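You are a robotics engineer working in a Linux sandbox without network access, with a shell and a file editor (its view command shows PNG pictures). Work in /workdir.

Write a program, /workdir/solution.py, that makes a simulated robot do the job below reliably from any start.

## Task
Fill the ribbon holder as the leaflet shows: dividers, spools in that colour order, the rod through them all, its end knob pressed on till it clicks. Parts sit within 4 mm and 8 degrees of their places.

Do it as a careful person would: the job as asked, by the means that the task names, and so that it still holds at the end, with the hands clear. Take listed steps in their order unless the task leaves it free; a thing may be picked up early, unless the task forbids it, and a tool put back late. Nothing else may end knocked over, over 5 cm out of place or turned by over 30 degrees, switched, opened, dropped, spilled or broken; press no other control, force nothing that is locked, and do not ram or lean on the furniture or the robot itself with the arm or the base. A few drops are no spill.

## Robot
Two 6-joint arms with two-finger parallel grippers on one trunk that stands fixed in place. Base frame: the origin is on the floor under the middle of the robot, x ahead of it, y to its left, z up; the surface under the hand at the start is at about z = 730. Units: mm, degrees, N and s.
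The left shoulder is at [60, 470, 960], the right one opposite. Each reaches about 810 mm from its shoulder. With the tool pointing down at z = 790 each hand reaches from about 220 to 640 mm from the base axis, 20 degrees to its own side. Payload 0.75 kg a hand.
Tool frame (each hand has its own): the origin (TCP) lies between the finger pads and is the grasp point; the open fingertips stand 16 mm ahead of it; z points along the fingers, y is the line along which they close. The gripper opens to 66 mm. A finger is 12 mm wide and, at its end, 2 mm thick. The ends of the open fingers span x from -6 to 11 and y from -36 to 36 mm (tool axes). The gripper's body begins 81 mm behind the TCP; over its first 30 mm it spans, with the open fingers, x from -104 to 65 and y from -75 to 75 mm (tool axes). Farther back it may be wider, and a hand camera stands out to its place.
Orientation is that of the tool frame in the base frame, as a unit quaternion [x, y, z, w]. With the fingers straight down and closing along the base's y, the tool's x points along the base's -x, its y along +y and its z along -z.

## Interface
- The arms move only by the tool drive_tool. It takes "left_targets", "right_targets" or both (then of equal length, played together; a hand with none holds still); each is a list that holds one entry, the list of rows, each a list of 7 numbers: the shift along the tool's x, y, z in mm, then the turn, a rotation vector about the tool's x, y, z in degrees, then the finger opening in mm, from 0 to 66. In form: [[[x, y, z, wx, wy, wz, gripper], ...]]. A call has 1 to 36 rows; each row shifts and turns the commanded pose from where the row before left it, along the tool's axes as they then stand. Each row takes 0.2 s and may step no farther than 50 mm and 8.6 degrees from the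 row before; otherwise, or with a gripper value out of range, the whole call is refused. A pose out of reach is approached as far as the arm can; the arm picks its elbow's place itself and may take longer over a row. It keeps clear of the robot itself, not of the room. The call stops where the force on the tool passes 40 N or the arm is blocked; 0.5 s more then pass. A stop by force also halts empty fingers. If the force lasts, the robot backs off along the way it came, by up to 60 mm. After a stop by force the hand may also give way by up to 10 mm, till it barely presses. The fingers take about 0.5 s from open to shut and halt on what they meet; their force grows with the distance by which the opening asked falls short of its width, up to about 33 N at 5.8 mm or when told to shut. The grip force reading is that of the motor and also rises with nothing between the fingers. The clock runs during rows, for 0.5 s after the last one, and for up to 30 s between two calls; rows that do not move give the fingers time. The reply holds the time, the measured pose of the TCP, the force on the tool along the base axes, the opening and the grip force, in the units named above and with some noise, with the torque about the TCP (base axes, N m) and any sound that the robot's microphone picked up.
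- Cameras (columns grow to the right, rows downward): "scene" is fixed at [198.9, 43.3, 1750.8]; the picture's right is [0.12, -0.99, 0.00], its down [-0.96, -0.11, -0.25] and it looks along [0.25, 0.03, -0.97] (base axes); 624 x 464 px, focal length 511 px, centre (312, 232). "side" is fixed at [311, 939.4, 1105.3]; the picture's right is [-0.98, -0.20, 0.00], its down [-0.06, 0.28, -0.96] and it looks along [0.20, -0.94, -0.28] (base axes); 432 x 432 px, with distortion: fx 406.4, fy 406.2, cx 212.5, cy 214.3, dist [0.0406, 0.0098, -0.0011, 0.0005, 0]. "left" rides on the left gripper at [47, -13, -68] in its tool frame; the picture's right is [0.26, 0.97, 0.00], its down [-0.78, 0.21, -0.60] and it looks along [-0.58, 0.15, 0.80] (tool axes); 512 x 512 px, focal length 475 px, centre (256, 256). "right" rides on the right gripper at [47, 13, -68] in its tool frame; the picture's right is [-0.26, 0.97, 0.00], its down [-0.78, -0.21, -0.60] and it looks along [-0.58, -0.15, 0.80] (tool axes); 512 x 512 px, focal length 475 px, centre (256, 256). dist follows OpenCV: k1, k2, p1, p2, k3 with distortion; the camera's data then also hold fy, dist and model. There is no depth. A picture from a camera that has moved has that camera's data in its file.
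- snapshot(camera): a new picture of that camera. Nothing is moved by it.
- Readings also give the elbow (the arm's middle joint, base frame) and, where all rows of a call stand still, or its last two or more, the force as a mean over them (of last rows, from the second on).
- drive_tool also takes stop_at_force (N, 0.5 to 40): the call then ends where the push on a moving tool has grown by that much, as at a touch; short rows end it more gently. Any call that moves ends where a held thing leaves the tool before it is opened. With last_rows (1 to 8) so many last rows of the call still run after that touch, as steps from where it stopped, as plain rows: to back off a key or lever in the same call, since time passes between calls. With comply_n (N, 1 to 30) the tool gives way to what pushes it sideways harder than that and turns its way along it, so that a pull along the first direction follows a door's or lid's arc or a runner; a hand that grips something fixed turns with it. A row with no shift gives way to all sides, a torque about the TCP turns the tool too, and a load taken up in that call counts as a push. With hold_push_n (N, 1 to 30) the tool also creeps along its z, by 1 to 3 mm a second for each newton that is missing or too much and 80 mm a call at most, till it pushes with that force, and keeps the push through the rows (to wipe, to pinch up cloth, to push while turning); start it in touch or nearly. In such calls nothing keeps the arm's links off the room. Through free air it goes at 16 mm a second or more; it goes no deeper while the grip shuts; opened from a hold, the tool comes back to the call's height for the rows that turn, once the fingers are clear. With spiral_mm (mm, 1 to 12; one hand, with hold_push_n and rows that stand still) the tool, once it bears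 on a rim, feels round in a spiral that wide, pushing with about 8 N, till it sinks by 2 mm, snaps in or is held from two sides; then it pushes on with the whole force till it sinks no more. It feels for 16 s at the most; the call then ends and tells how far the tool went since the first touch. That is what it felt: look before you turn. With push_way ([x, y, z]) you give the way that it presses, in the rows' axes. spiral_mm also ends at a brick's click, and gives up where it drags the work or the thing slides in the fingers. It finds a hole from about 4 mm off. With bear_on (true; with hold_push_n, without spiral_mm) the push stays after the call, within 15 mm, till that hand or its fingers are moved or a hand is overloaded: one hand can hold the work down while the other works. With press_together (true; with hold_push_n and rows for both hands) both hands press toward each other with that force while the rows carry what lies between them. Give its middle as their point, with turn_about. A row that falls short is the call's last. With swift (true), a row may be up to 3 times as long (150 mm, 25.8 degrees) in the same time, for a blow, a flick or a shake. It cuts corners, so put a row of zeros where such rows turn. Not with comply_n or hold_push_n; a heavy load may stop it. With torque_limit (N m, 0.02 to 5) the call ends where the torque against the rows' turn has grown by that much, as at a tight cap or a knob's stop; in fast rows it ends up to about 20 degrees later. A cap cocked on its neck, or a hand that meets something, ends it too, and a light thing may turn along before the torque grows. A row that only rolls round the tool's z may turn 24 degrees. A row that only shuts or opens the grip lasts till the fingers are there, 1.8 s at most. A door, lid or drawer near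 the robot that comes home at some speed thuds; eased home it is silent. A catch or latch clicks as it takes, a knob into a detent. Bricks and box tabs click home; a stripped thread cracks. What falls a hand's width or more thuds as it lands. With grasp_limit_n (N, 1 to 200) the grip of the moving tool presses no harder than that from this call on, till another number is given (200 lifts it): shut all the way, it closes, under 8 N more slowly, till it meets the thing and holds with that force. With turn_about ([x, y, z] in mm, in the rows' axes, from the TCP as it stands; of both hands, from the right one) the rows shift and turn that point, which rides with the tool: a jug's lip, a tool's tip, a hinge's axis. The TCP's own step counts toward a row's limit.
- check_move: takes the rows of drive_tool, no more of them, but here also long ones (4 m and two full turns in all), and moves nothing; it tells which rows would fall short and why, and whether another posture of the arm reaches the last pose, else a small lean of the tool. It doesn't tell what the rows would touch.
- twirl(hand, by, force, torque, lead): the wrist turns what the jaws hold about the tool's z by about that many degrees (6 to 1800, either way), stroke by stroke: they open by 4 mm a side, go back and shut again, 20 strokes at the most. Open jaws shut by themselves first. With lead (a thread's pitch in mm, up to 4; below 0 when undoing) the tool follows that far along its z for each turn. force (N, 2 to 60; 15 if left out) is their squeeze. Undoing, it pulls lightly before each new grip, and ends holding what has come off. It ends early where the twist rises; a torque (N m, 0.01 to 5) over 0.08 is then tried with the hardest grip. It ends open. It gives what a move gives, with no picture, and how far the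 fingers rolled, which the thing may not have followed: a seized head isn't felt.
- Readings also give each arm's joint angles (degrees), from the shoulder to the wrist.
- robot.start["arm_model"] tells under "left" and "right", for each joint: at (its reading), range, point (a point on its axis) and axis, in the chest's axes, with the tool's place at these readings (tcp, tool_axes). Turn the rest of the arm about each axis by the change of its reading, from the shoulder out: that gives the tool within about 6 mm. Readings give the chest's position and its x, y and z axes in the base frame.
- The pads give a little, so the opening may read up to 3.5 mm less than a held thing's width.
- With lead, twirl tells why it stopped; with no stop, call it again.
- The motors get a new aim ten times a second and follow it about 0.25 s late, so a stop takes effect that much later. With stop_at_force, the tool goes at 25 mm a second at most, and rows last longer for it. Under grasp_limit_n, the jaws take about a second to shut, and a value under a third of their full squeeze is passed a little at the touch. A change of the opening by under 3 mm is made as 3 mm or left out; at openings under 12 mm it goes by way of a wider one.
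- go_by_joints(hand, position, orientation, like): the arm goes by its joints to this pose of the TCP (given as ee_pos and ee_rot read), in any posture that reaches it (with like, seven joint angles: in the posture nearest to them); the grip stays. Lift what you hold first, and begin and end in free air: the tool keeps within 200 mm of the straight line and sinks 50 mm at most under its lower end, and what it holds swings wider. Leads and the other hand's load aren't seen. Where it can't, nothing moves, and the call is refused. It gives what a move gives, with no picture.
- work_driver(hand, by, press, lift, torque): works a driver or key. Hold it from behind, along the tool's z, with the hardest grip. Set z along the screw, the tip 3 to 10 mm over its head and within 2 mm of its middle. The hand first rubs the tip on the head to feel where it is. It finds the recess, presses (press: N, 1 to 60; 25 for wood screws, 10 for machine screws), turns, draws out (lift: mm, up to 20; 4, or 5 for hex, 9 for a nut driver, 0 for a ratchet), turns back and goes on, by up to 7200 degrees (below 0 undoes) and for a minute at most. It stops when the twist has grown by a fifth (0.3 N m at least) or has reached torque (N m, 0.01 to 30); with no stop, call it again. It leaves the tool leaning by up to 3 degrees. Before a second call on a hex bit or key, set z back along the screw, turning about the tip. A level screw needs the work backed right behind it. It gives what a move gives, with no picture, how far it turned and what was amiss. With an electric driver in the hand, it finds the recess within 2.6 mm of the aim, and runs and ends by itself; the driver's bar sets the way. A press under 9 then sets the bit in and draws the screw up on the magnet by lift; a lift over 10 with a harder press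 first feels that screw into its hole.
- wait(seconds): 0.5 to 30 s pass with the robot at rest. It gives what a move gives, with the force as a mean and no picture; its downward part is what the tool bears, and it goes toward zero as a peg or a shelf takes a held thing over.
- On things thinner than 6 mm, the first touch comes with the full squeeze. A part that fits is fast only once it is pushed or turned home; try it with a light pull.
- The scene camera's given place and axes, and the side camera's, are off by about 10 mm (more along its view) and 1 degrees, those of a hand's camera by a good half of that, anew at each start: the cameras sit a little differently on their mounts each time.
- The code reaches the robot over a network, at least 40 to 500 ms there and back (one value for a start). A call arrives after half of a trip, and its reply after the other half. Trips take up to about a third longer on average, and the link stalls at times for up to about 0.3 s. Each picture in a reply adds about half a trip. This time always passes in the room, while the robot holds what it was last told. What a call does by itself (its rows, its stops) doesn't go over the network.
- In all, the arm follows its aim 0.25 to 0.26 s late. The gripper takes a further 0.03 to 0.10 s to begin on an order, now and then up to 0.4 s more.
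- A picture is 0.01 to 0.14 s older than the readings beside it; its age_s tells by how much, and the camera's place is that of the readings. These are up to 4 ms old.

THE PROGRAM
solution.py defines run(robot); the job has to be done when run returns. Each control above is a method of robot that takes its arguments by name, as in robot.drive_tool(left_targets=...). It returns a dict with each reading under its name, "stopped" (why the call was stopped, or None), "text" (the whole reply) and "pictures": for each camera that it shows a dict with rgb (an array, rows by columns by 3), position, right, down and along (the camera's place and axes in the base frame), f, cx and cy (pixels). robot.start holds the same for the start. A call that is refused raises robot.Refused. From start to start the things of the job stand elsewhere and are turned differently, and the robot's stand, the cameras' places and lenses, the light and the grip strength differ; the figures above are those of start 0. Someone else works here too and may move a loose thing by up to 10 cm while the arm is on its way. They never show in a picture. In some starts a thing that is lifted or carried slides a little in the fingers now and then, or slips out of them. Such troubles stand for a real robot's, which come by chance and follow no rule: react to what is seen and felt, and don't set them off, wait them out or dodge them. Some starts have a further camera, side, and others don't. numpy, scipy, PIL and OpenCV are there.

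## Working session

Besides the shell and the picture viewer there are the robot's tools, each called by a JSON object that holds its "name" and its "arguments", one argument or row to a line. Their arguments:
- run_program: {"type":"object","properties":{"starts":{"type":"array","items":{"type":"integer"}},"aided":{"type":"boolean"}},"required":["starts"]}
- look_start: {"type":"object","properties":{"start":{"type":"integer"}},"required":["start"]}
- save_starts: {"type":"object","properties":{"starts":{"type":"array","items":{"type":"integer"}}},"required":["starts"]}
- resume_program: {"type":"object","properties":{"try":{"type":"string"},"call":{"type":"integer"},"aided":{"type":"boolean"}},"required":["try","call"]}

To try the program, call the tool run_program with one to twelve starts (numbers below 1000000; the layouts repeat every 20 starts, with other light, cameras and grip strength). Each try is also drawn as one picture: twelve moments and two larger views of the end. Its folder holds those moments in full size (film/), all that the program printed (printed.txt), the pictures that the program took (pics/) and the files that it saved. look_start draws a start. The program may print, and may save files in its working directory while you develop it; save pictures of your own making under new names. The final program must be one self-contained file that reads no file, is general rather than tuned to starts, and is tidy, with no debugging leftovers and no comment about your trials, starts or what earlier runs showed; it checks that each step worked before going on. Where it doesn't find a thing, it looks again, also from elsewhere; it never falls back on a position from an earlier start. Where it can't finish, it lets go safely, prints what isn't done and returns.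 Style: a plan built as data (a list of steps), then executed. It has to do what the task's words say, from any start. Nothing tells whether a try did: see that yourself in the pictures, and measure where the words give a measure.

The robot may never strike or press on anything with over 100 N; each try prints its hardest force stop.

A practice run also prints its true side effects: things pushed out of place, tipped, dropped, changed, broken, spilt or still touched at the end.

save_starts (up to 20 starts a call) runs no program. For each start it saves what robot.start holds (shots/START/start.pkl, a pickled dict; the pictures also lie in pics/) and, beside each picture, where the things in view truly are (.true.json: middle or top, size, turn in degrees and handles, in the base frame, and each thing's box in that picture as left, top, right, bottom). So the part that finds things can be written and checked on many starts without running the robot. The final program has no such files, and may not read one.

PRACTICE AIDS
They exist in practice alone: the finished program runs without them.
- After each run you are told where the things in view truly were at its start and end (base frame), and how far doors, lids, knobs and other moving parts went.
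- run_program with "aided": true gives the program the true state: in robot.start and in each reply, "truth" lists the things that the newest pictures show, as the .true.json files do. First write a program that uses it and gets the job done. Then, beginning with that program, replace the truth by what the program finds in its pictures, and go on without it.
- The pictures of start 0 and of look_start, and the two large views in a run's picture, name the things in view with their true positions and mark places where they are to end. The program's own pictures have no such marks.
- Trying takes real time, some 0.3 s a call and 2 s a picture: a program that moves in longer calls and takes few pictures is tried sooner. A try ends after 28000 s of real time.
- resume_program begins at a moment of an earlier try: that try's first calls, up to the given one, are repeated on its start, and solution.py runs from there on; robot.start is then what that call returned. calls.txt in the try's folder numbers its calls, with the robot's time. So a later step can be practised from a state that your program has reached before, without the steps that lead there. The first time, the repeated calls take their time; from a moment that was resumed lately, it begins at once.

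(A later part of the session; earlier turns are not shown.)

```bash
cd /workdir; ls; ls src dev runs; wc -l src/* dev/*; cat src/1_shapes.py
```

```text
__pycache__
dev
pics
runs
shots
solution.py
src
start0
tmp
dev:
b.sh
base0.py
base1.py
common.py
dbg.py
e1.py
e2.py
e3.py
e4.py
e5.py
e6.py
e7.py
fing.py
geo.py
hooks.py
mont.py
v.py
v0.py
zoom.py

runs:
002_start4
003_start0
004_start7
005_start0
005_start7
006_start0
006_start1
006_start10
006_start11
006_start12
006_start13
006_start17
006_start3
006_start4
006_start5
006_start6
006_start8
007_start0
007_start12
008_start0
008_start2
008_start7
009_start0
009_start12

src:
1_shapes.py
2_vision.py
3_arm.py
4_bench.py
  260 src/1_shapes.py
  251 src/2_vision.py
  228 src/3_arm.py
  165 src/4_bench.py
    3 dev/b.sh
   26 dev/base0.py
   53 dev/base1.py
   61 dev/common.py
   24 dev/dbg.py
   14 dev/e1.py
   20 dev/e2.py
   35 dev/e3.py
   30 dev/e4.py
   73 dev/e5.py
   18 dev/e6.py
   26 dev/e7.py
   50 dev/fing.py
   74 dev/geo.py
   67 dev/hooks.py
   12 dev/mont.py
    8 dev/v.py
  138 dev/v0.py
   16 dev/zoom.py
 1652 total
"""Fill the ribbon holder: dividers, spools, rod and end knob.

Everything is placed in the bench frame, whose origin is the middle of the mat on
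the work board (x away from the robot, y to the left, z up). Units: mm, degrees, N.
Poses are 4x4 matrices. Parts are found by fitting their edges to pictures.
"""
import itertools

import cv2
import numpy as np
from numpy.linalg import inv, norm
from scipy.spatial.transform import Rotation


class Trouble(Exception):
    """A step did not work out."""


# ------------------------------------------------------------------ poses

def frame(rotation, position):
    pose = np.eye(4)
    pose[:3, :3] = Rotation.from_matrix(rotation).as_matrix()
    pose[:3, 3] = position
    return pose


def shift(x=0.0, y=0.0, z=0.0):
    pose = np.eye(4)
    pose[:3, 3] = x, y, z
    return pose


def turn(x=0.0, y=0.0, z=0.0):
    pose = np.eye(4)
    pose[:3, :3] = cv2.Rodrigues(np.radians([x, y, z], dtype=float))[0]
    return pose


def carry(pose, points):
    return np.asarray(points, float) @ pose[:3, :3].T + pose[:3, 3]


def twist(to, start):
    """Shift and rotation vector, in outer axes, that lead from one pose to another."""
    spin = Rotation.from_matrix(to[:3, :3] @ start[:3, :3].T).as_rotvec(degrees=True)
    return np.r_[to[:3, 3] - start[:3, 3], spin]


def nudge(pose, step, pivot=None):
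    """The pose after a twist about a pivot (by default its own origin)."""
    pivot = pose[:3, 3] if pivot is None else pivot
    return shift(*(pivot + step[:3])) @ turn(*step[3:]) @ shift(*-pivot) @ pose


def heading(pose):
    """Turn about the vertical, taken from the pose's y axis."""
    return np.degrees(np.arctan2(-pose[0, 1], pose[1, 1]))


def unit(vectors):
    return vectors / (norm(vectors, axis=-1, keepdims=True) + 1e-12)


# ------------------------------------------------------------------ shapes

class Shape:
    """Edges to look for in pictures, and convex solids that hide them."""

    SPACING = 1.0

    def __init__(self):
        self.strokes, self.solids, self.drums, self.corners = [], [], [], []

    def line(self, a, b, drawn=True):
        a, b = np.array(a, float), np.array(b, float)
        count = max(1, round(norm(b - a) / self.SPACING) - 1)
        share = (np.arange(count)[:, None] + 1) / (count + 1)
        self.strokes.append((a + share * (b - a), np.tile(unit(b - a), (count, 1)), drawn))

    def loop(self, corners):
        for a, b in zip(corners, np.roll(corners, 1, axis=0)):
            self.line(a, b)

    def ring(self, centre, radius, axis=1):
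        angle = np.arange(0, 2 * np.pi, self.SPACING / radius)[:, None]
        u, v = np.eye(3)[(axis + 1) % 3], np.eye(3)[(axis + 2) % 3]
        self.strokes.append((centre + radius * (np.cos(angle) * u + np.sin(angle) * v),
                             np.cos(angle) * v - np.sin(angle) * u, True))

    def prism(self, outline, axis, low, high, edged=True):
        near, far = (np.insert(np.array(outline, float), axis, end, 1) for end in (low, high))
        way = np.eye(3)[axis]
        normals = np.vstack([unit(np.cross(np.roll(near, -1, 0) - near, way)), way, way])
        anchors = np.vstack([near, near[:1], far[:1]])
        normals *= np.sign(((anchors - (near + far).mean(0) / 2) * normals).sum(1))[:, None]
        self.solids.append((normals, (normals * anchors).sum(1)))
        self.corners += [near, far]
        for i in range(len(near) if edged else 0):
            for a, b in ((near[i], near[i - 1]), (far[i], far[i - 1]), (near[i], far[i])):
                self.line(a, b, drawn=False)

    def box(self, x, y, z):
        self.prism([(x[0], y[0]), (x[1], y[0]), (x[1], y[1]), (x[0], y[1])], 2, *z)

    def drum(self, radius, low, high, axis=1, rims=()):
        angle = np.arange(20) * np.pi / 10
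        self.prism(radius * np.c_[np.cos(angle), np.sin(angle)], axis, low, high, edged=False)
        way = np.eye(3)[axis]
        self.drums.append((way, radius, np.arange(low + 1, high - 0.5, self.SPACING)))
        for place, rim in rims:
            self.ring(way * place, rim, axis)

    def finish(self):
        """Drop the edges that lie inside the shape or between flush faces."""
        points, ways = (np.vstack([stroke[k] for stroke in self.strokes]) for k in (0, 1))
        drawn = np.concatenate([np.full(len(stroke[0]), stroke[2]) for stroke in self.strokes])
        u = unit(np.cross(ways, [0.31, 0.57, 0.76]))[:, None]
        angle = np.arange(36)[:, None] * np.pi / 18
        probes = points[:, None] + 0.1 * (np.cos(angle) * u + np.sin(angle) * np.cross(ways[:, None], u))
        inside = np.zeros(probes.shape[:2], bool)
        for normals, offsets in self.solids:
            inside |= (probes @ normals.T <= offsets + 1e-6).all(-1)
        filled = inside.sum(1)
        keep = drawn | ((abs(filled - 18) > 1) & (filled < 35))
        self.points, self.ways = points[keep], ways[keep]
        self.corners = np.vstack(self.corners or [self.points])
        self.middle = (self.corners.min(0) + self.corners.max(0)) / 2
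        self.radius = norm(self.corners - self.middle, axis=1).max()
        return self

    def edges(self, eye):
        """Points on the edges and their directions, with the outlines of round faces."""
        points, ways = [self.points], [self.ways]
        for way, radius, places in self.drums:
            out = eye - way * (eye @ way)
            ratio = min(radius / norm(out), 0.99)
            for side in (-1, 1):
                offset = ratio * unit(out) + side * np.sqrt(1 - ratio ** 2) * np.cross(way, unit(out))
                points.append(places[:, None] * way + radius * offset)
                ways.append(np.tile(way, (len(places), 1)))
        return np.vstack(points), np.vstack(ways)

    def hides(self, eye, points):
        rays = points - eye
        hidden = np.zeros(len(points), bool)
        near = np.flatnonzero(norm(np.cross(unit(rays), self.middle - eye), axis=1) < self.radius)
        for normals, offsets in self.solids if len(near) else ():
            slope = rays[near] @ normals.T + 1e-12
            reach = (offsets - 0.08 - normals @ eye) / slope
            hidden[near] |= np.where(slope < 0, reach, 0).max(1) < np.where(slope > 0, reach, 1).min(1)
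        return hidden


BOARD_X, BOARD_Y = (-215, 135), (-360, 360)
MAT_X, MAT_Y, MAT_TOP = 65, 105, 1.0
HOLDER_END, HOLDER_WALL, HOLDER_FLOOR, HOLDER_SIDE, HOLDER_TOP = 76, 8, 8, 26, 53
HOLE_HEIGHT = 35.3
GROOVES = (42, 14, -14, -42)
BAYS = (56, 28, 0, -28, -56)
RACK_X, RACK_SLOTS = 40, (-190, -230, -270, -310)
RAILS_X, RAILS_Y = -110, (-330, -69)
STAND_X, STAND_Y, STAND_HEIGHT = -130, 200, 18.5
DIVIDER_HEIGHT = 41
SPOOL_RADIUS, SPOOL_HALF = 26.8, 9
ROD_HEAD, ROD_SHAFT, ROD_TIP = 16, 144, 166
KNOB_RADIUS, KNOB_HEIGHT = 10.8, 18
FINGER_END = 16


def board_shape():
    """The work board with its mat, divider rack, spool rails and rod stand."""
    shape = Shape()
    (x0, x1), (y0, y1) = BOARD_X, BOARD_Y
    shape.loop([(x0, y0, 0), (x1, y0, 0), (x1, y1, 0), (x0, y1, 0)])
    shape.loop([(x * MAT_X, y * MAT_Y, MAT_TOP) for x, y in ((-1, -1), (1, -1), (1, 1), (-1, 1))])
    ends = [RACK_SLOTS[0] + 15] + [y + gap for y in RACK_SLOTS for gap in (2.6, -2.6)] + [RACK_SLOTS[-1] - 15]
    for side in (-1, 1):
        for high, low in zip(ends[::2], ends[1::2]):
            shape.box((RACK_X + side * 14, RACK_X + side * 26), (low, high), (0, 13.9))
        shape.box((RAILS_X + side * 19.2, RAILS_X + side * 27), RAILS_Y, (0, 6.3))
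        for y in (STAND_Y - 50, STAND_Y + 50):
            shape.box((STAND_X + side * 5.2, STAND_X + side * 15), (y - 4, y + 4), (0, 20))
    return shape.finish()


def holder_shape():
    """Origin under its middle; the rod runs along y and enters at the +y end."""
    shape = Shape()
    inner = HOLDER_END - HOLDER_WALL
    ends = [inner] + [y + gap for y in GROOVES for gap in (2.6, -2.6)] + [-inner]
    for side, hole in ((1, 5.2), (-1, 3.6)):
        faces = sorted([side * inner, side * HOLDER_END])
        shape.prism([(-36, 0), (36, 0), (36, 48), (0, HOLDER_TOP), (-36, 48)], 1, *faces)
        for y in faces:
            shape.ring((0, y, HOLE_HEIGHT), hole)
        shape.box((side * 31.9, side * 36), (-inner, inner), (0, HOLDER_SIDE))
        for high, low in zip(ends[::2], ends[1::2]):
            shape.box((side * 28, side * 31.9), (low, high), (HOLDER_FLOOR, HOLDER_SIDE))
    shape.box((-31.9, 31.9), (-inner, inner), (0, HOLDER_FLOOR))
    return shape.finish()


def divider_shape():
    """Origin in the middle of its lower edge; its faces look along y."""
    shape = Shape()
    top = DIVIDER_HEIGHT - 0.1
    shape.prism([(-30.9, 0), (30.9, 0), (30.9, 30), (20, top), (-20, top), (-30.9, 30)], 1, -1.9, 1.9)
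    for y in (-1.9, 1.9):
        shape.ring((0, y, 27), 6)
    return shape.finish()


def spool_shape():
    """Origin in its middle; its axis is y."""
    shape = Shape()
    shape.drum(25.8, -7.9, 7.9)
    for side in (-1, 1):
        face = side * SPOOL_HALF
        rims = [(face, rim) for rim in (SPOOL_RADIUS, 22.9, 15, 7.9)] + [(side * 7.9, SPOOL_RADIUS)]
        shape.drum(SPOOL_RADIUS, *sorted([side * 7.9, face]), rims=rims)
    return shape.finish()


def rod_shape():
    """Origin under its head; the tip points along -y."""
    shape = Shape()
    shape.drum(10.9, 0, ROD_HEAD, rims=[(0.3, 10.6), (ROD_HEAD - 0.4, 10.4)])
    shape.drum(4.5, -ROD_SHAFT + 1, 0, rims=[(0, 4.5)])
    shape.drum(2.9, -ROD_TIP + 2, -ROD_SHAFT - 1, rims=[(-ROD_TIP + 1, 2.2)])
    return shape.finish()


def knob_shape():
    """Origin at the mouth of its hole; the dome looks along z."""
    shape = Shape()
    shape.drum(KNOB_RADIUS, 0, 16.4, axis=2, rims=[(0.2, 10.6), (16.4, 10.6)])
    return shape.finish()


def finger_corner(opening, side, back, near, outer):
    """A corner of a finger's cross-section, so far back from its end (tool frame)."""
    x = 5.05 + 0.19 * back if near else -5.05 - 0.358 * back
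    y = opening / 2 + 0.1 * back + outer * (1.85 + 0.347 * back)
    return np.array([x, side * y, FINGER_END - back])


def fingers_shape(opening):
    """The edges of both fingers that stand out against the background."""
    shape = Shape()
    for side in (-1, 1):
        shape.line(finger_corner(opening, side, 0, False, 0), finger_corner(opening, side, 0, True, 0))
        for near in (False, True):
            shape.line(*(finger_corner(opening, side, back, near, near) for back in (0, 50)))
    return shape.finish()


BOARD, HOLDER, DIVIDER = board_shape(), holder_shape(), divider_shape()
SPOOL, ROD, KNOB = spool_shape(), rod_shape(), knob_shape()
```

```bash
cd /workdir; cat src/2_vision.py
```

```text
# ------------------------------------------------------------------ pictures

class Picture:
    """A camera's picture, ready for edge searches."""

    BINS = 8

    def __init__(self, shot):
        self.rgb = np.ascontiguousarray(shot["rgb"])
        self.given = frame(np.array([shot["right"], shot["down"], shot["along"]], float).T, shot["position"])
        self.focal = np.array([shot["f"], shot.get("fy", shot["f"])], float)
        self.centre = np.array([shot["cx"], shot["cy"]], float) - 0.5
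        if shot.get("dist") is not None:
            lens = np.array([[self.focal[0], 0, self.centre[0]], [0, self.focal[1], self.centre[1]], [0, 0, 1]])
            self.rgb = cv2.undistort(self.rgb, lens, np.array(shot["dist"], float))
        self.size = np.array(self.rgb.shape[1::-1])
        gain = 185 / max(np.percentile(self.rgb.max(2), 85), 60)
        self.light = cv2.GaussianBlur((self.rgb * np.float32(gain)) ** 2, (0, 0), 0.8)
        self.covered = np.zeros(self.rgb.shape[:2], np.uint8)
        self.camera = self.given
        self.distances = None

    def project(self, points):
        local = carry(inv(self.camera), points)
        return local[..., :2] / np.maximum(local[..., 2:], 4) * self.focal + self.centre

    def on_level(self, pixels, height):
        """Where the rays through these pixels meet a level plane."""
        flat = (np.asarray(pixels, float) - self.centre) / self.focal
        rays = np.concatenate([flat, np.ones_like(flat[..., :1])], -1) @ self.camera[:3, :3].T
        return self.camera[:3, 3] + rays * (height - self.camera[2, 3]) / np.minimum(rays[..., 2:], -1e-6)

    def cover(self, points):
        """Keep the outline of these points out of later searches."""
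        hull = cv2.convexHull(self.project(points).round().astype(np.int32))
        cv2.polylines(cv2.fillConvexPoly(self.covered, hull, 1), [hull], True, 1, 9)

    def cover_fingers(self, mount, opening):
        self.camera = mount
        for side in (-1, 1):
            self.cover([finger_corner(opening, side, *k) for k in itertools.product((0, 62), (0, 1), (0, 1))])

    def shows(self, pixels):
        spot = np.clip(pixels, 0, self.size - 1).round().astype(int)
        inside = ((pixels > 3) & (pixels < self.size - 4)).all(-1)
        return inside & (self.covered[spot[..., 1], spot[..., 0]] == 0)

    def edge_distances(self):
        """For each direction, every pixel's distance from the nearest edge that runs that way."""
        if self.distances is None:
            smooth = cv2.GaussianBlur(np.sqrt(self.light), (0, 0), 0.8)
            dx, dy = cv2.Sobel(smooth, -1, 1, 0), cv2.Sobel(smooth, -1, 0, 1)
            best = (dx ** 2 + dy ** 2).argmax(2)[..., None]
            dx, dy = (np.take_along_axis(d, best, 2)[..., 0] for d in (dx, dy))
            edge = cv2.Canny(dx.astype(np.int16), dy.astype(np.int16), 20, 36, L2gradient=True) > 0
            edge &= self.covered == 0
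            way = np.arctan2(dy, dx) / np.pi * self.BINS
            self.distances = np.array([
                cv2.distanceTransform(
                    np.uint8(~(edge & (abs((way - k + self.BINS / 2) % self.BINS - self.BINS / 2) < 0.95))),
                    cv2.DIST_L2, 3)
                for k in range(self.BINS)])
        return self.distances

    def find_edges(self, pixels, normals, reach):
        """Offsets along the normals to the likeliest edges, and how clear these are."""
        steps = np.arange(-reach - 1.5, reach + 1.6, 0.5)
        profile = 0
        for along in (-2, -1, 0, 1, 2):
            spots = pixels[:, None] + steps[:, None] * normals[:, None] + along * normals[:, None, ::-1] * [1, -1]
            profile = profile + cv2.remap(self.light, np.float32(spots), None, cv2.INTER_LINEAR,
                                          borderMode=cv2.BORDER_REPLICATE) / 5
        slope = norm(profile[:, 4:] - profile[:, :-4], axis=2)
        contrast = norm(np.sqrt(profile[:, 5:-1]) - np.sqrt(profile[:, 1:-5]), axis=2)
        before, peak, after, steps = slope[:, :-2], slope[:, 1:-1], slope[:, 2:], steps[3:-3]
        merit = ((peak >= before) & (peak > after)) * np.minimum(contrast, 35) * np.exp(-(steps / reach) ** 2)
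        pick = np.arange(len(pixels)), merit.argmax(1)
        bend = np.minimum(before[pick] - 2 * peak[pick] + after[pick], -1e-6)
        offsets = steps[pick[1]] + 0.25 * np.clip((before[pick] - after[pick]) / bend, -1, 1)
        return offsets, np.clip((contrast[pick] - 5) / 14, 0, 1) * (merit[pick] > 0)


class Thing:
    """A shape at a pose, with the doubt about that pose (along and about its own axes)."""

    def __init__(self, name, shape, pose, doubt=(0, 0, 0, 0, 0, 0)):
        self.name, self.shape, self.pose, self.doubt = name, shape, pose, doubt
        self.seen = 0
        self.support = 0.0

    def copy(self, pose=None, doubt=None):
        return Thing(self.name, self.shape, self.pose if pose is None else pose,
                     self.doubt if doubt is None else doubt)

    def spread(self):
        doubt = np.array(self.doubt, float)
        return (np.kron(np.eye(2), self.pose[:3, :3]) * doubt)[:, doubt > 0]


class Fit:
    """Moves the camera and the things, each within its doubt, till their edges match a picture.

    The camera's doubt is a matrix that takes independent unit errors to a twist about the pivot.
    The things passed in are not changed: the fitted copies are in `things`.
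    """

    NOISE = 0.8
    STRIDE = 6

    def __init__(self, picture, camera, things, spread=None, pivot=None):
        self.picture = picture
        self.things = [thing.copy() for thing in things]
        self.starts = [camera] + [thing.pose for thing in things]
        self.pivots = [camera[:3, 3] if pivot is None else pivot] + [thing.pose[:3, 3] for thing in things]
        self.spreads = [np.zeros((6, 0)) if spread is None else spread] + [thing.spread() for thing in things]
        ends = np.cumsum([0] + [spread.shape[1] for spread in self.spreads])
        self.blocks = [slice(a, b) for a, b in zip(ends, ends[1:])]
        self.errors = np.zeros(ends[-1])
        self.covariance = np.eye(ends[-1])
        self.random = np.random.default_rng(0)
        self.place()
        self.sample()
        if len(self.points) >= 8:
            self.solve()

    def solve(self):
        loose = [k for k in range(1, len(self.blocks)) if self.sway(k, self.owners == k) > 4]
        firm = ~np.isin(self.owners, loose)
        self.search(0, firm if firm.sum() > 120 else np.ones_like(firm))
        for k in loose:
            self.search(k, self.owners == k)
        for reach in (6, 4, 3, 2):
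            self.refine(reach)

    def place(self):
        poses = [nudge(start, spread @ self.errors[block], pivot)
                 for start, spread, block, pivot in zip(self.starts, self.spreads, self.blocks, self.pivots)]
        self.camera = self.picture.camera = poses[0]
        for thing, pose in zip(self.things, poses[1:]):
            thing.pose = pose

    def sample(self):
        """Choose evenly spaced edge points that the camera can see."""
        picture, eye = self.picture, self.camera[:3, 3]
        found = []
        for k, thing in enumerate(self.things, 1):
            points, ways = thing.shape.edges(carry(inv(thing.pose), eye))
            points = carry(thing.pose, points)
            pixels = picture.project(points)
            along = picture.project(points + Shape.SPACING * ways @ thing.pose[:3, :3].T) - pixels
            keep = np.arange(len(points)) * 0.618034 % 1 < norm(along, axis=1) / self.STRIDE
            keep &= picture.shows(pixels) & ((points - eye) @ self.camera[:3, 2] > 15)
            found.append((points[keep], unit(along[keep])[:, ::-1] * [-1, 1], np.full(keep.sum(), k)))
        points, normals, owners = (np.concatenate(column) for column in zip(*found))
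        clear = np.ones(len(points), bool)
        for thing in self.things:
            back = inv(thing.pose)
            clear[clear] = ~thing.shape.hides(carry(back, eye), carry(back, points[clear]))
        self.points, self.normals, self.owners = points[clear], normals[clear], owners[clear]

    def slopes(self, k, chosen):
        """How far the chosen edges move across themselves for each unit error of block k."""
        points = self.points[chosen]
        local = carry(inv(self.camera), points)
        across = self.normals[chosen] * self.picture.focal / local[:, 2:]
        pull = np.c_[across, -(across * local[:, :2]).sum(1) / local[:, 2]] @ self.camera[:3, :3].T
        rows = np.c_[pull, np.radians(np.cross(points - self.pivots[k], pull))] @ self.spreads[k]
        return rows if k else -rows

    def sway(self, k, chosen):
        return np.sqrt((self.slopes(k, chosen) ** 2).sum(1).mean()) if chosen.sum() >= 8 else 0.0

    def search(self, k, chosen):
        """Coarse-to-fine random search over block k, scored by nearness to the picture's edges."""
        sway = self.sway(k, chosen)
        if sway < 2:
            return
        chosen = self.random.permutation(np.flatnonzero(chosen))[:220]
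        _, gains, modes = np.linalg.svd(self.slopes(k, chosen) / np.sqrt(len(chosen)), full_matrices=False)
        modes, gains = modes[gains > 0.3], gains[gains > 0.3]
        distances = self.picture.edge_distances()
        normals = self.normals[chosen]
        bins = np.round(np.arctan2(normals[:, 1], normals[:, 0]) / np.pi * Picture.BINS).astype(int) % Picture.BINS
        arms = self.points[chosen] - self.pivots[k]
        now = self.errors[self.blocks[k]]

        def score(trials, blur):
            steps = trials @ modes @ self.spreads[k].T * (1 if k else -1)
            spins = Rotation.from_rotvec(steps[:, 3:], degrees=True).as_matrix()
            pixels = self.picture.project(arms @ spins.transpose(0, 2, 1) + (steps[:, :3] + self.pivots[k])[:, None])
            spot = np.clip(pixels, 0, self.picture.size - 1).round().astype(int)
            match = 1 / (1 + (distances[bins, spot[..., 1], spot[..., 0]] / blur) ** 2)
            match = np.where(self.picture.shows(pixels), match, 0.3).mean(1)
            return match - 0.003 * ((now + trials @ modes) ** 2).sum(1)

        blur = max(2.0, sway / 4)
        trials = 1.3 * self.random.standard_normal((int(min(120 * sway, 3000)), len(gains)))
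        trials[0] = 0
        while True:
            trials = trials[np.argsort(-score(trials, blur))]
            if blur < 1.6:
                break
            seeds = []
            while len(trials) and len(seeds) < (16 if blur > 3 else 6):
                seeds.append(trials[0])
                trials = trials[norm((trials - trials[0]) * gains, axis=1) > blur]
            scatter = self.random.standard_normal((60, len(seeds), len(gains))) * np.minimum(0.6 * blur / gains, 0.7)
            scatter[0] = 0
            trials = (np.array(seeds) + scatter).reshape(-1, len(gains))
            blur *= 0.65
        self.errors[self.blocks[k]] = now + trials[0] @ modes
        self.place()
        self.sample()

    def refine(self, reach):
        """One round of robust least squares on the edges found within reach."""
        if len(self.points) < 8:
            return
        offsets, clarity = self.picture.find_edges(self.picture.project(self.points), self.normals, reach)
        rows = np.zeros((len(offsets), len(self.errors)))
        for k, block in enumerate(self.blocks):
            chosen = (self.owners == k) | (k == 0)
            rows[chosen, block] = self.slopes(k, chosen)
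        step = np.zeros(len(self.errors))
        for width in (0.6, 0.4, 0.25):
            weights = clarity / (1 + ((offsets - rows @ step) / (width * reach)) ** 2) / (self.NOISE * reach / 2) ** 2
            self.covariance = inv(rows.T @ (rows * weights[:, None]) + np.eye(len(step)))
            step = self.covariance @ (rows.T @ (weights * offsets) - self.errors)
        matched = np.minimum(2 * clarity, 1) * (abs(offsets - rows @ step) < 1)
        for k, thing in enumerate(self.things, 1):
            thing.seen = int((self.owners == k).sum())
            thing.support = matched[self.owners == k].sum() / max(thing.seen, 1)
        self.errors += step
        self.place()
        if reach > 2:
            self.sample()

    @property
    def matches(self):
        return sum(thing.seen * thing.support for thing in self.things)

    @property
    def support(self):
        return self.matches / max(sum(thing.seen for thing in self.things), 1)

    def camera_error(self):
        """The camera's unit errors as fitted, and a square root of what doubt about them is left."""
        block = self.blocks[0]
        return self.errors[block], np.linalg.cholesky(self.covariance[block, block])
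```

```bash
cd /workdir; cat src/3_arm.py
```

```text
# ------------------------------------------------------------------ arms

DOWN = turn(y=180)
TRAVEL_HEIGHT = 145
FAST, SLOW = 36, 3


def solve(forward, pose, joints):
    """Joint angles near the given ones at which forward() gives the pose, and the miss that is left."""
    for _ in range(40):
        reached, slopes = forward(joints)[:2]
        miss = twist(pose, reached)
        if abs(miss).max() < 0.002:
            break
        step = np.linalg.solve(slopes.T @ slopes + 1e-4 * np.eye(6), slopes.T @ miss)
        joints = joints + step * min(1, 20 / abs(step).max())
    return joints, abs(miss).max()


def lever(offset):
    """Takes a twist about a point to the same twist about a point at this offset from it."""
    matrix = np.eye(6)
    matrix[:3, 3:] = np.radians(np.cross(np.eye(3), offset)).T
    return matrix


class Chain:
    """An arm's kinematics as the robot reads them, in the base frame."""

    REAL = [0, 1, 3, 4, 5, 6]

    def __init__(self, start, side):
        model = start["arm_model"][side]
        chest = frame(np.array(start["chest axes"]).T, start["chest position"])
        self.home, self.limits, points, axes = (np.array(model[key])[self.REAL]
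                                                for key in ("at", "range", "point", "axis"))
        self.points, self.axes = carry(chest, points), unit(axes @ chest[:3, :3].T)
        self.tool = chest @ frame(np.array(model["tool_axes"]).T, model["tcp"])

    def forward(self, joints):
        """The tool's pose, and its twist for a degree of each joint."""
        pose, axes, points = np.eye(4), [], []
        for axis, point, angle in zip(self.axes, self.points, joints - self.home):
            axes.append(pose[:3, :3] @ axis)
            points.append(carry(pose, point))
            pose = pose @ shift(*point) @ turn(*axis * angle) @ shift(*-point)
        pose = pose @ self.tool
        return pose, np.c_[np.radians(np.cross(axes, pose[:3, 3] - points)), axes].T


class Arm:
    """Moves one hand in the bench frame.

    Two things are learnt on the way: how far the tool truly lies from its readings (a Kalman
    filter fed by the hand camera), and how far each soft joint trails its command.
    """

    # Errors of the readings: joint zeros, joint sag, the bench's place, and a rest that is local.
    DOUBT = np.r_[0.6, 0.6, 0.8, 2.2, 2.2, 3.2, 0.01, 0.06, 0.1, 0.3, 0.4, 0.01,
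                  18, 18, 5, 0.3, 0.3, 1.1, 1.2, 1.2, 1.2, 0.4, 0.4, 0.4]
    LOCAL = slice(18, 24)
    JITTER = np.r_[0.3, 0.3, 0.3, 0.15, 0.15, 0.15]
    STRAIGHT_ELBOW = 30

    def __init__(self, robot, side):
        self.robot, self.side = robot, side
        self.chain = Chain(robot.start, side)
        self.joints = self.chain.home
        self.aim = self.take(robot.start)
        self.opening = 66.0
        self.lag = {1: np.r_[-0.18, -0.3, -0.7, 0.08, -0.22, -0.25], -1: np.r_[0.18, 1.45, 0.3, 0.45, 0.4, 0.25]}
        self.ways = np.ones(6)
        self.command = self.joints
        self.read_mount = self.mount = inv(self.aim) @ Picture(robot.start["pictures"][side]).given
        self.mount_spread = np.kron(np.eye(2), self.mount[:3, :3]) * [4, 4, 8, 0.55, 0.55, 0.55]
        self.base = np.eye(4)
        self.errors, self.covariance = np.zeros(len(self.DOUBT)), np.diag(self.DOUBT ** 2)
        self.looked_from = self.aim
        self.held, self.hold = None, np.eye(4)

    # What the arm knows about itself.

    def take(self, reply):
        """Take in a reply's readings."""
        self.reply = reply
        self.gap = reply[self.side + "_opening"]
        self.force = np.array(reply[self.side + "_ft_force"])
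        pose = frame(Rotation.from_quat(reply[self.side + "_ee_rot"]).as_matrix(), reply[self.side + "_ee_pos"])
        self.joints = solve(self.chain.forward, pose, np.array(reply[self.side + "_joint angles"])[Chain.REAL])[0]
        return pose

    def forward(self, joints):
        """The tool's true pose at these readings, and its twists for the joints and for the errors."""
        load = self.chain.forward(joints)[1][2]
        pose, slopes = self.chain.forward(joints + self.errors[:6] + self.errors[6:12] * load)
        base = nudge(self.base, self.errors[12:18], np.zeros(3))
        pose, slopes = base @ pose, np.kron(np.eye(2), base[:3, :3]) @ slopes
        return (nudge(pose, self.errors[self.LOCAL]), slopes,
                np.c_[slopes, slopes * load, lever(pose[:3, 3]), np.eye(6)])

    @property
    def tool(self):
        return self.forward(self.joints)[0]

    def joints_for(self, pose, seed=None):
        """Joint angles that reach a pose, or None."""
        joints, miss = solve(self.forward, pose, self.chain.home if seed is None else seed)
        within = (joints > self.chain.limits[:, 0] + 3).all() and (joints < self.chain.limits[:, 1] - 3).all()
        return joints if miss < 0.01 and within and joints[2] > self.STRAIGHT_ELBOW else None

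    def picture(self):
        """A new picture from the hand camera; the doubt about the tool grows with the way since the last."""
        picture = Picture(self.robot.snapshot(camera=self.side)["pictures"][self.side])
        read = picture.given @ inv(self.read_mount)
        self.joints = solve(self.chain.forward, read, self.joints)[0]
        keep = np.ones(len(self.errors))
        keep[self.LOCAL] = np.exp(-norm(twist(read, self.looked_from) * [1, 1, 1, 4, 4, 4]) / 200)
        self.errors = self.errors * keep
        self.covariance = self.covariance * np.outer(keep, keep) + np.diag((1 - keep ** 2) * self.DOUBT ** 2)
        self.covariance[self.LOCAL, self.LOCAL] += np.diag(self.JITTER ** 2)
        self.looked_from = read
        return picture

    def calibrate(self, picture):
        """Find how the camera sits on the hand, from the fingers in its picture."""
        fingers = Thing("fingers", fingers_shape(self.gap), np.eye(4), (0, 0.1, 0, 0, 0, 0))
        fit = Fit(picture, self.mount, [fingers], self.mount_spread)
        if fit.support > 0.6:
            self.mount, self.mount_spread = fit.camera, self.mount_spread @ fit.camera_error()[1]
        return fit.support > 0.6

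    def fit(self, picture, things, widen=1.0):
        pose, _, slopes = self.forward(self.joints)
        spread = widen * np.linalg.cholesky(slopes @ self.covariance @ slopes.T)
        return Fit(picture, pose @ self.mount, things, spread, pose[:3, 3])

    def learn(self, fit):
        """Correct the model of the readings by a fit of the hand camera's picture."""
        slopes = self.forward(self.joints)[2]
        before = slopes @ self.covariance @ slopes.T
        gain = self.covariance @ slopes.T @ inv(before)
        left = fit.spreads[0] @ fit.camera_error()[1]
        self.covariance = self.covariance - gain @ (before - left @ left.T) @ gain.T
        for _ in range(3):
            self.errors = self.errors + gain @ twist(fit.camera @ inv(self.mount), self.tool)

    # Moves.

    def drive(self, commands, **options):
        """Send joint commands as rows; returns why the robot stopped, if it did."""
        rows = []
        for joints in commands:
            pose = self.chain.forward(joints)[0]
            start, way = self.aim, twist(pose, self.aim)
            count = int(max(norm(way[:3]) / 49, norm(way[3:]) / 8.4)) + 1
            for k in range(1, count + 1):
                pose = nudge(start, way * k / count)
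                rows.append([*twist(inv(self.aim) @ pose, np.eye(4)).tolist(), float(self.opening)])
                self.aim = pose
        self.command = commands[-1]
        for first in range(0, len(rows), 36):
            reply = self.robot.drive_tool(**{self.side + "_targets": [rows[first:first + 36]]}, **options)
            pose = self.take(reply)
            if reply["stopped"]:
                self.aim, self.command = pose, self.joints
                return reply["stopped"]
        return None

    def path(self, legs):
        """Joint angles, row by row, along straight legs given as (pose, mm a row)."""
        pose, path = self.tool, [self.joints]
        for end, pace in legs:
            way = twist(end, pose)
            count = max(1, int(np.ceil(max(norm(way[:3]), 5 * norm(way[3:])) / pace - 0.1)))
            for k in range(1, count + 1):
                path.append(self.joints_for(nudge(pose, way * k / count), path[-1]))
                if path[-1] is None:
                    raise Trouble(f"the {self.side} hand does not reach that far")
            pose = end

    def follow(self, path, free=True, **options):
        """Drive along a joint path, leading each joint by as much as it will trail."""
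        lead, turned_at, commands = self.command - path[0], path[0].copy(), []
        for joints in path[1:]:
            moved = abs(joints - turned_at) > 0.04
            self.ways = np.where(moved, np.sign(joints - turned_at), self.ways)
            earlier, lead = lead, np.where(moved, -np.where(self.ways > 0, self.lag[1], self.lag[-1]), lead)
            if not commands and abs(lead - earlier).max() > 0.6:
                commands.append(path[0] + 0.2 * earlier + 0.8 * lead)
            turned_at = np.where(moved, joints, turned_at)
            commands.append(joints + lead)
        stopped = self.drive(commands, **options)
        if free and stopped:
            raise Trouble(f"the {self.side} arm was stopped: {stopped}")
        if free:
            sliding = ((path[-1] - path[-8:]) * self.ways).max(0) > 0.35
            miss = np.clip(self.joints - path[-1], -1, 1) * sliding
            for way in (1, -1):
                self.lag[way] = self.lag[way] + np.where(self.ways == way, 0.45, 0.15) * miss
        return stopped

    def move(self, *legs, **options):
        return self.follow(self.path(legs), **options)

    def approach(self, pose, *legs, way=(0, 0, -1), run=9):
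        """Come to a pose along a short slow run, with every joint sliding so that it stops truly."""
        path = self.path([*legs, (shift(*-run * np.array(way)) @ pose, FAST)])
        end = self.joints_for(pose, path[-1])
        if end is None:
            raise Trouble(f"the {self.side} hand does not reach that far")
        last = end - path[-1]
        ways = np.where(abs(last) > 0.15, np.sign(last), np.where(end >= path[max(-3, -len(path))], 1, -1))
        last = ways * np.maximum(abs(last), [0.5, 0.6, 0.7, 0.7, 0.7, 0.7])
        self.follow(np.vstack([path[:-1], end - np.outer([1, 1, 0.7, 0.42, 0.18, 0], last)]))

    def travel(self, pose, **options):
        """Go to a pose over the top of everything on the bench."""
        here = self.tool
        height = max(TRAVEL_HEIGHT, min(here[2, 3], pose[2, 3]))
        stations = [shift(z=max(height - end[2, 3], 0)) @ end for end in (here, pose)]
        legs = [(station, FAST) for station, end in zip(stations, (here, pose)) if end[2, 3] < height - 12]
        self.approach(pose, *legs, **options)

    def grip(self, opening):
        self.opening = opening
        self.drive([self.command])
```

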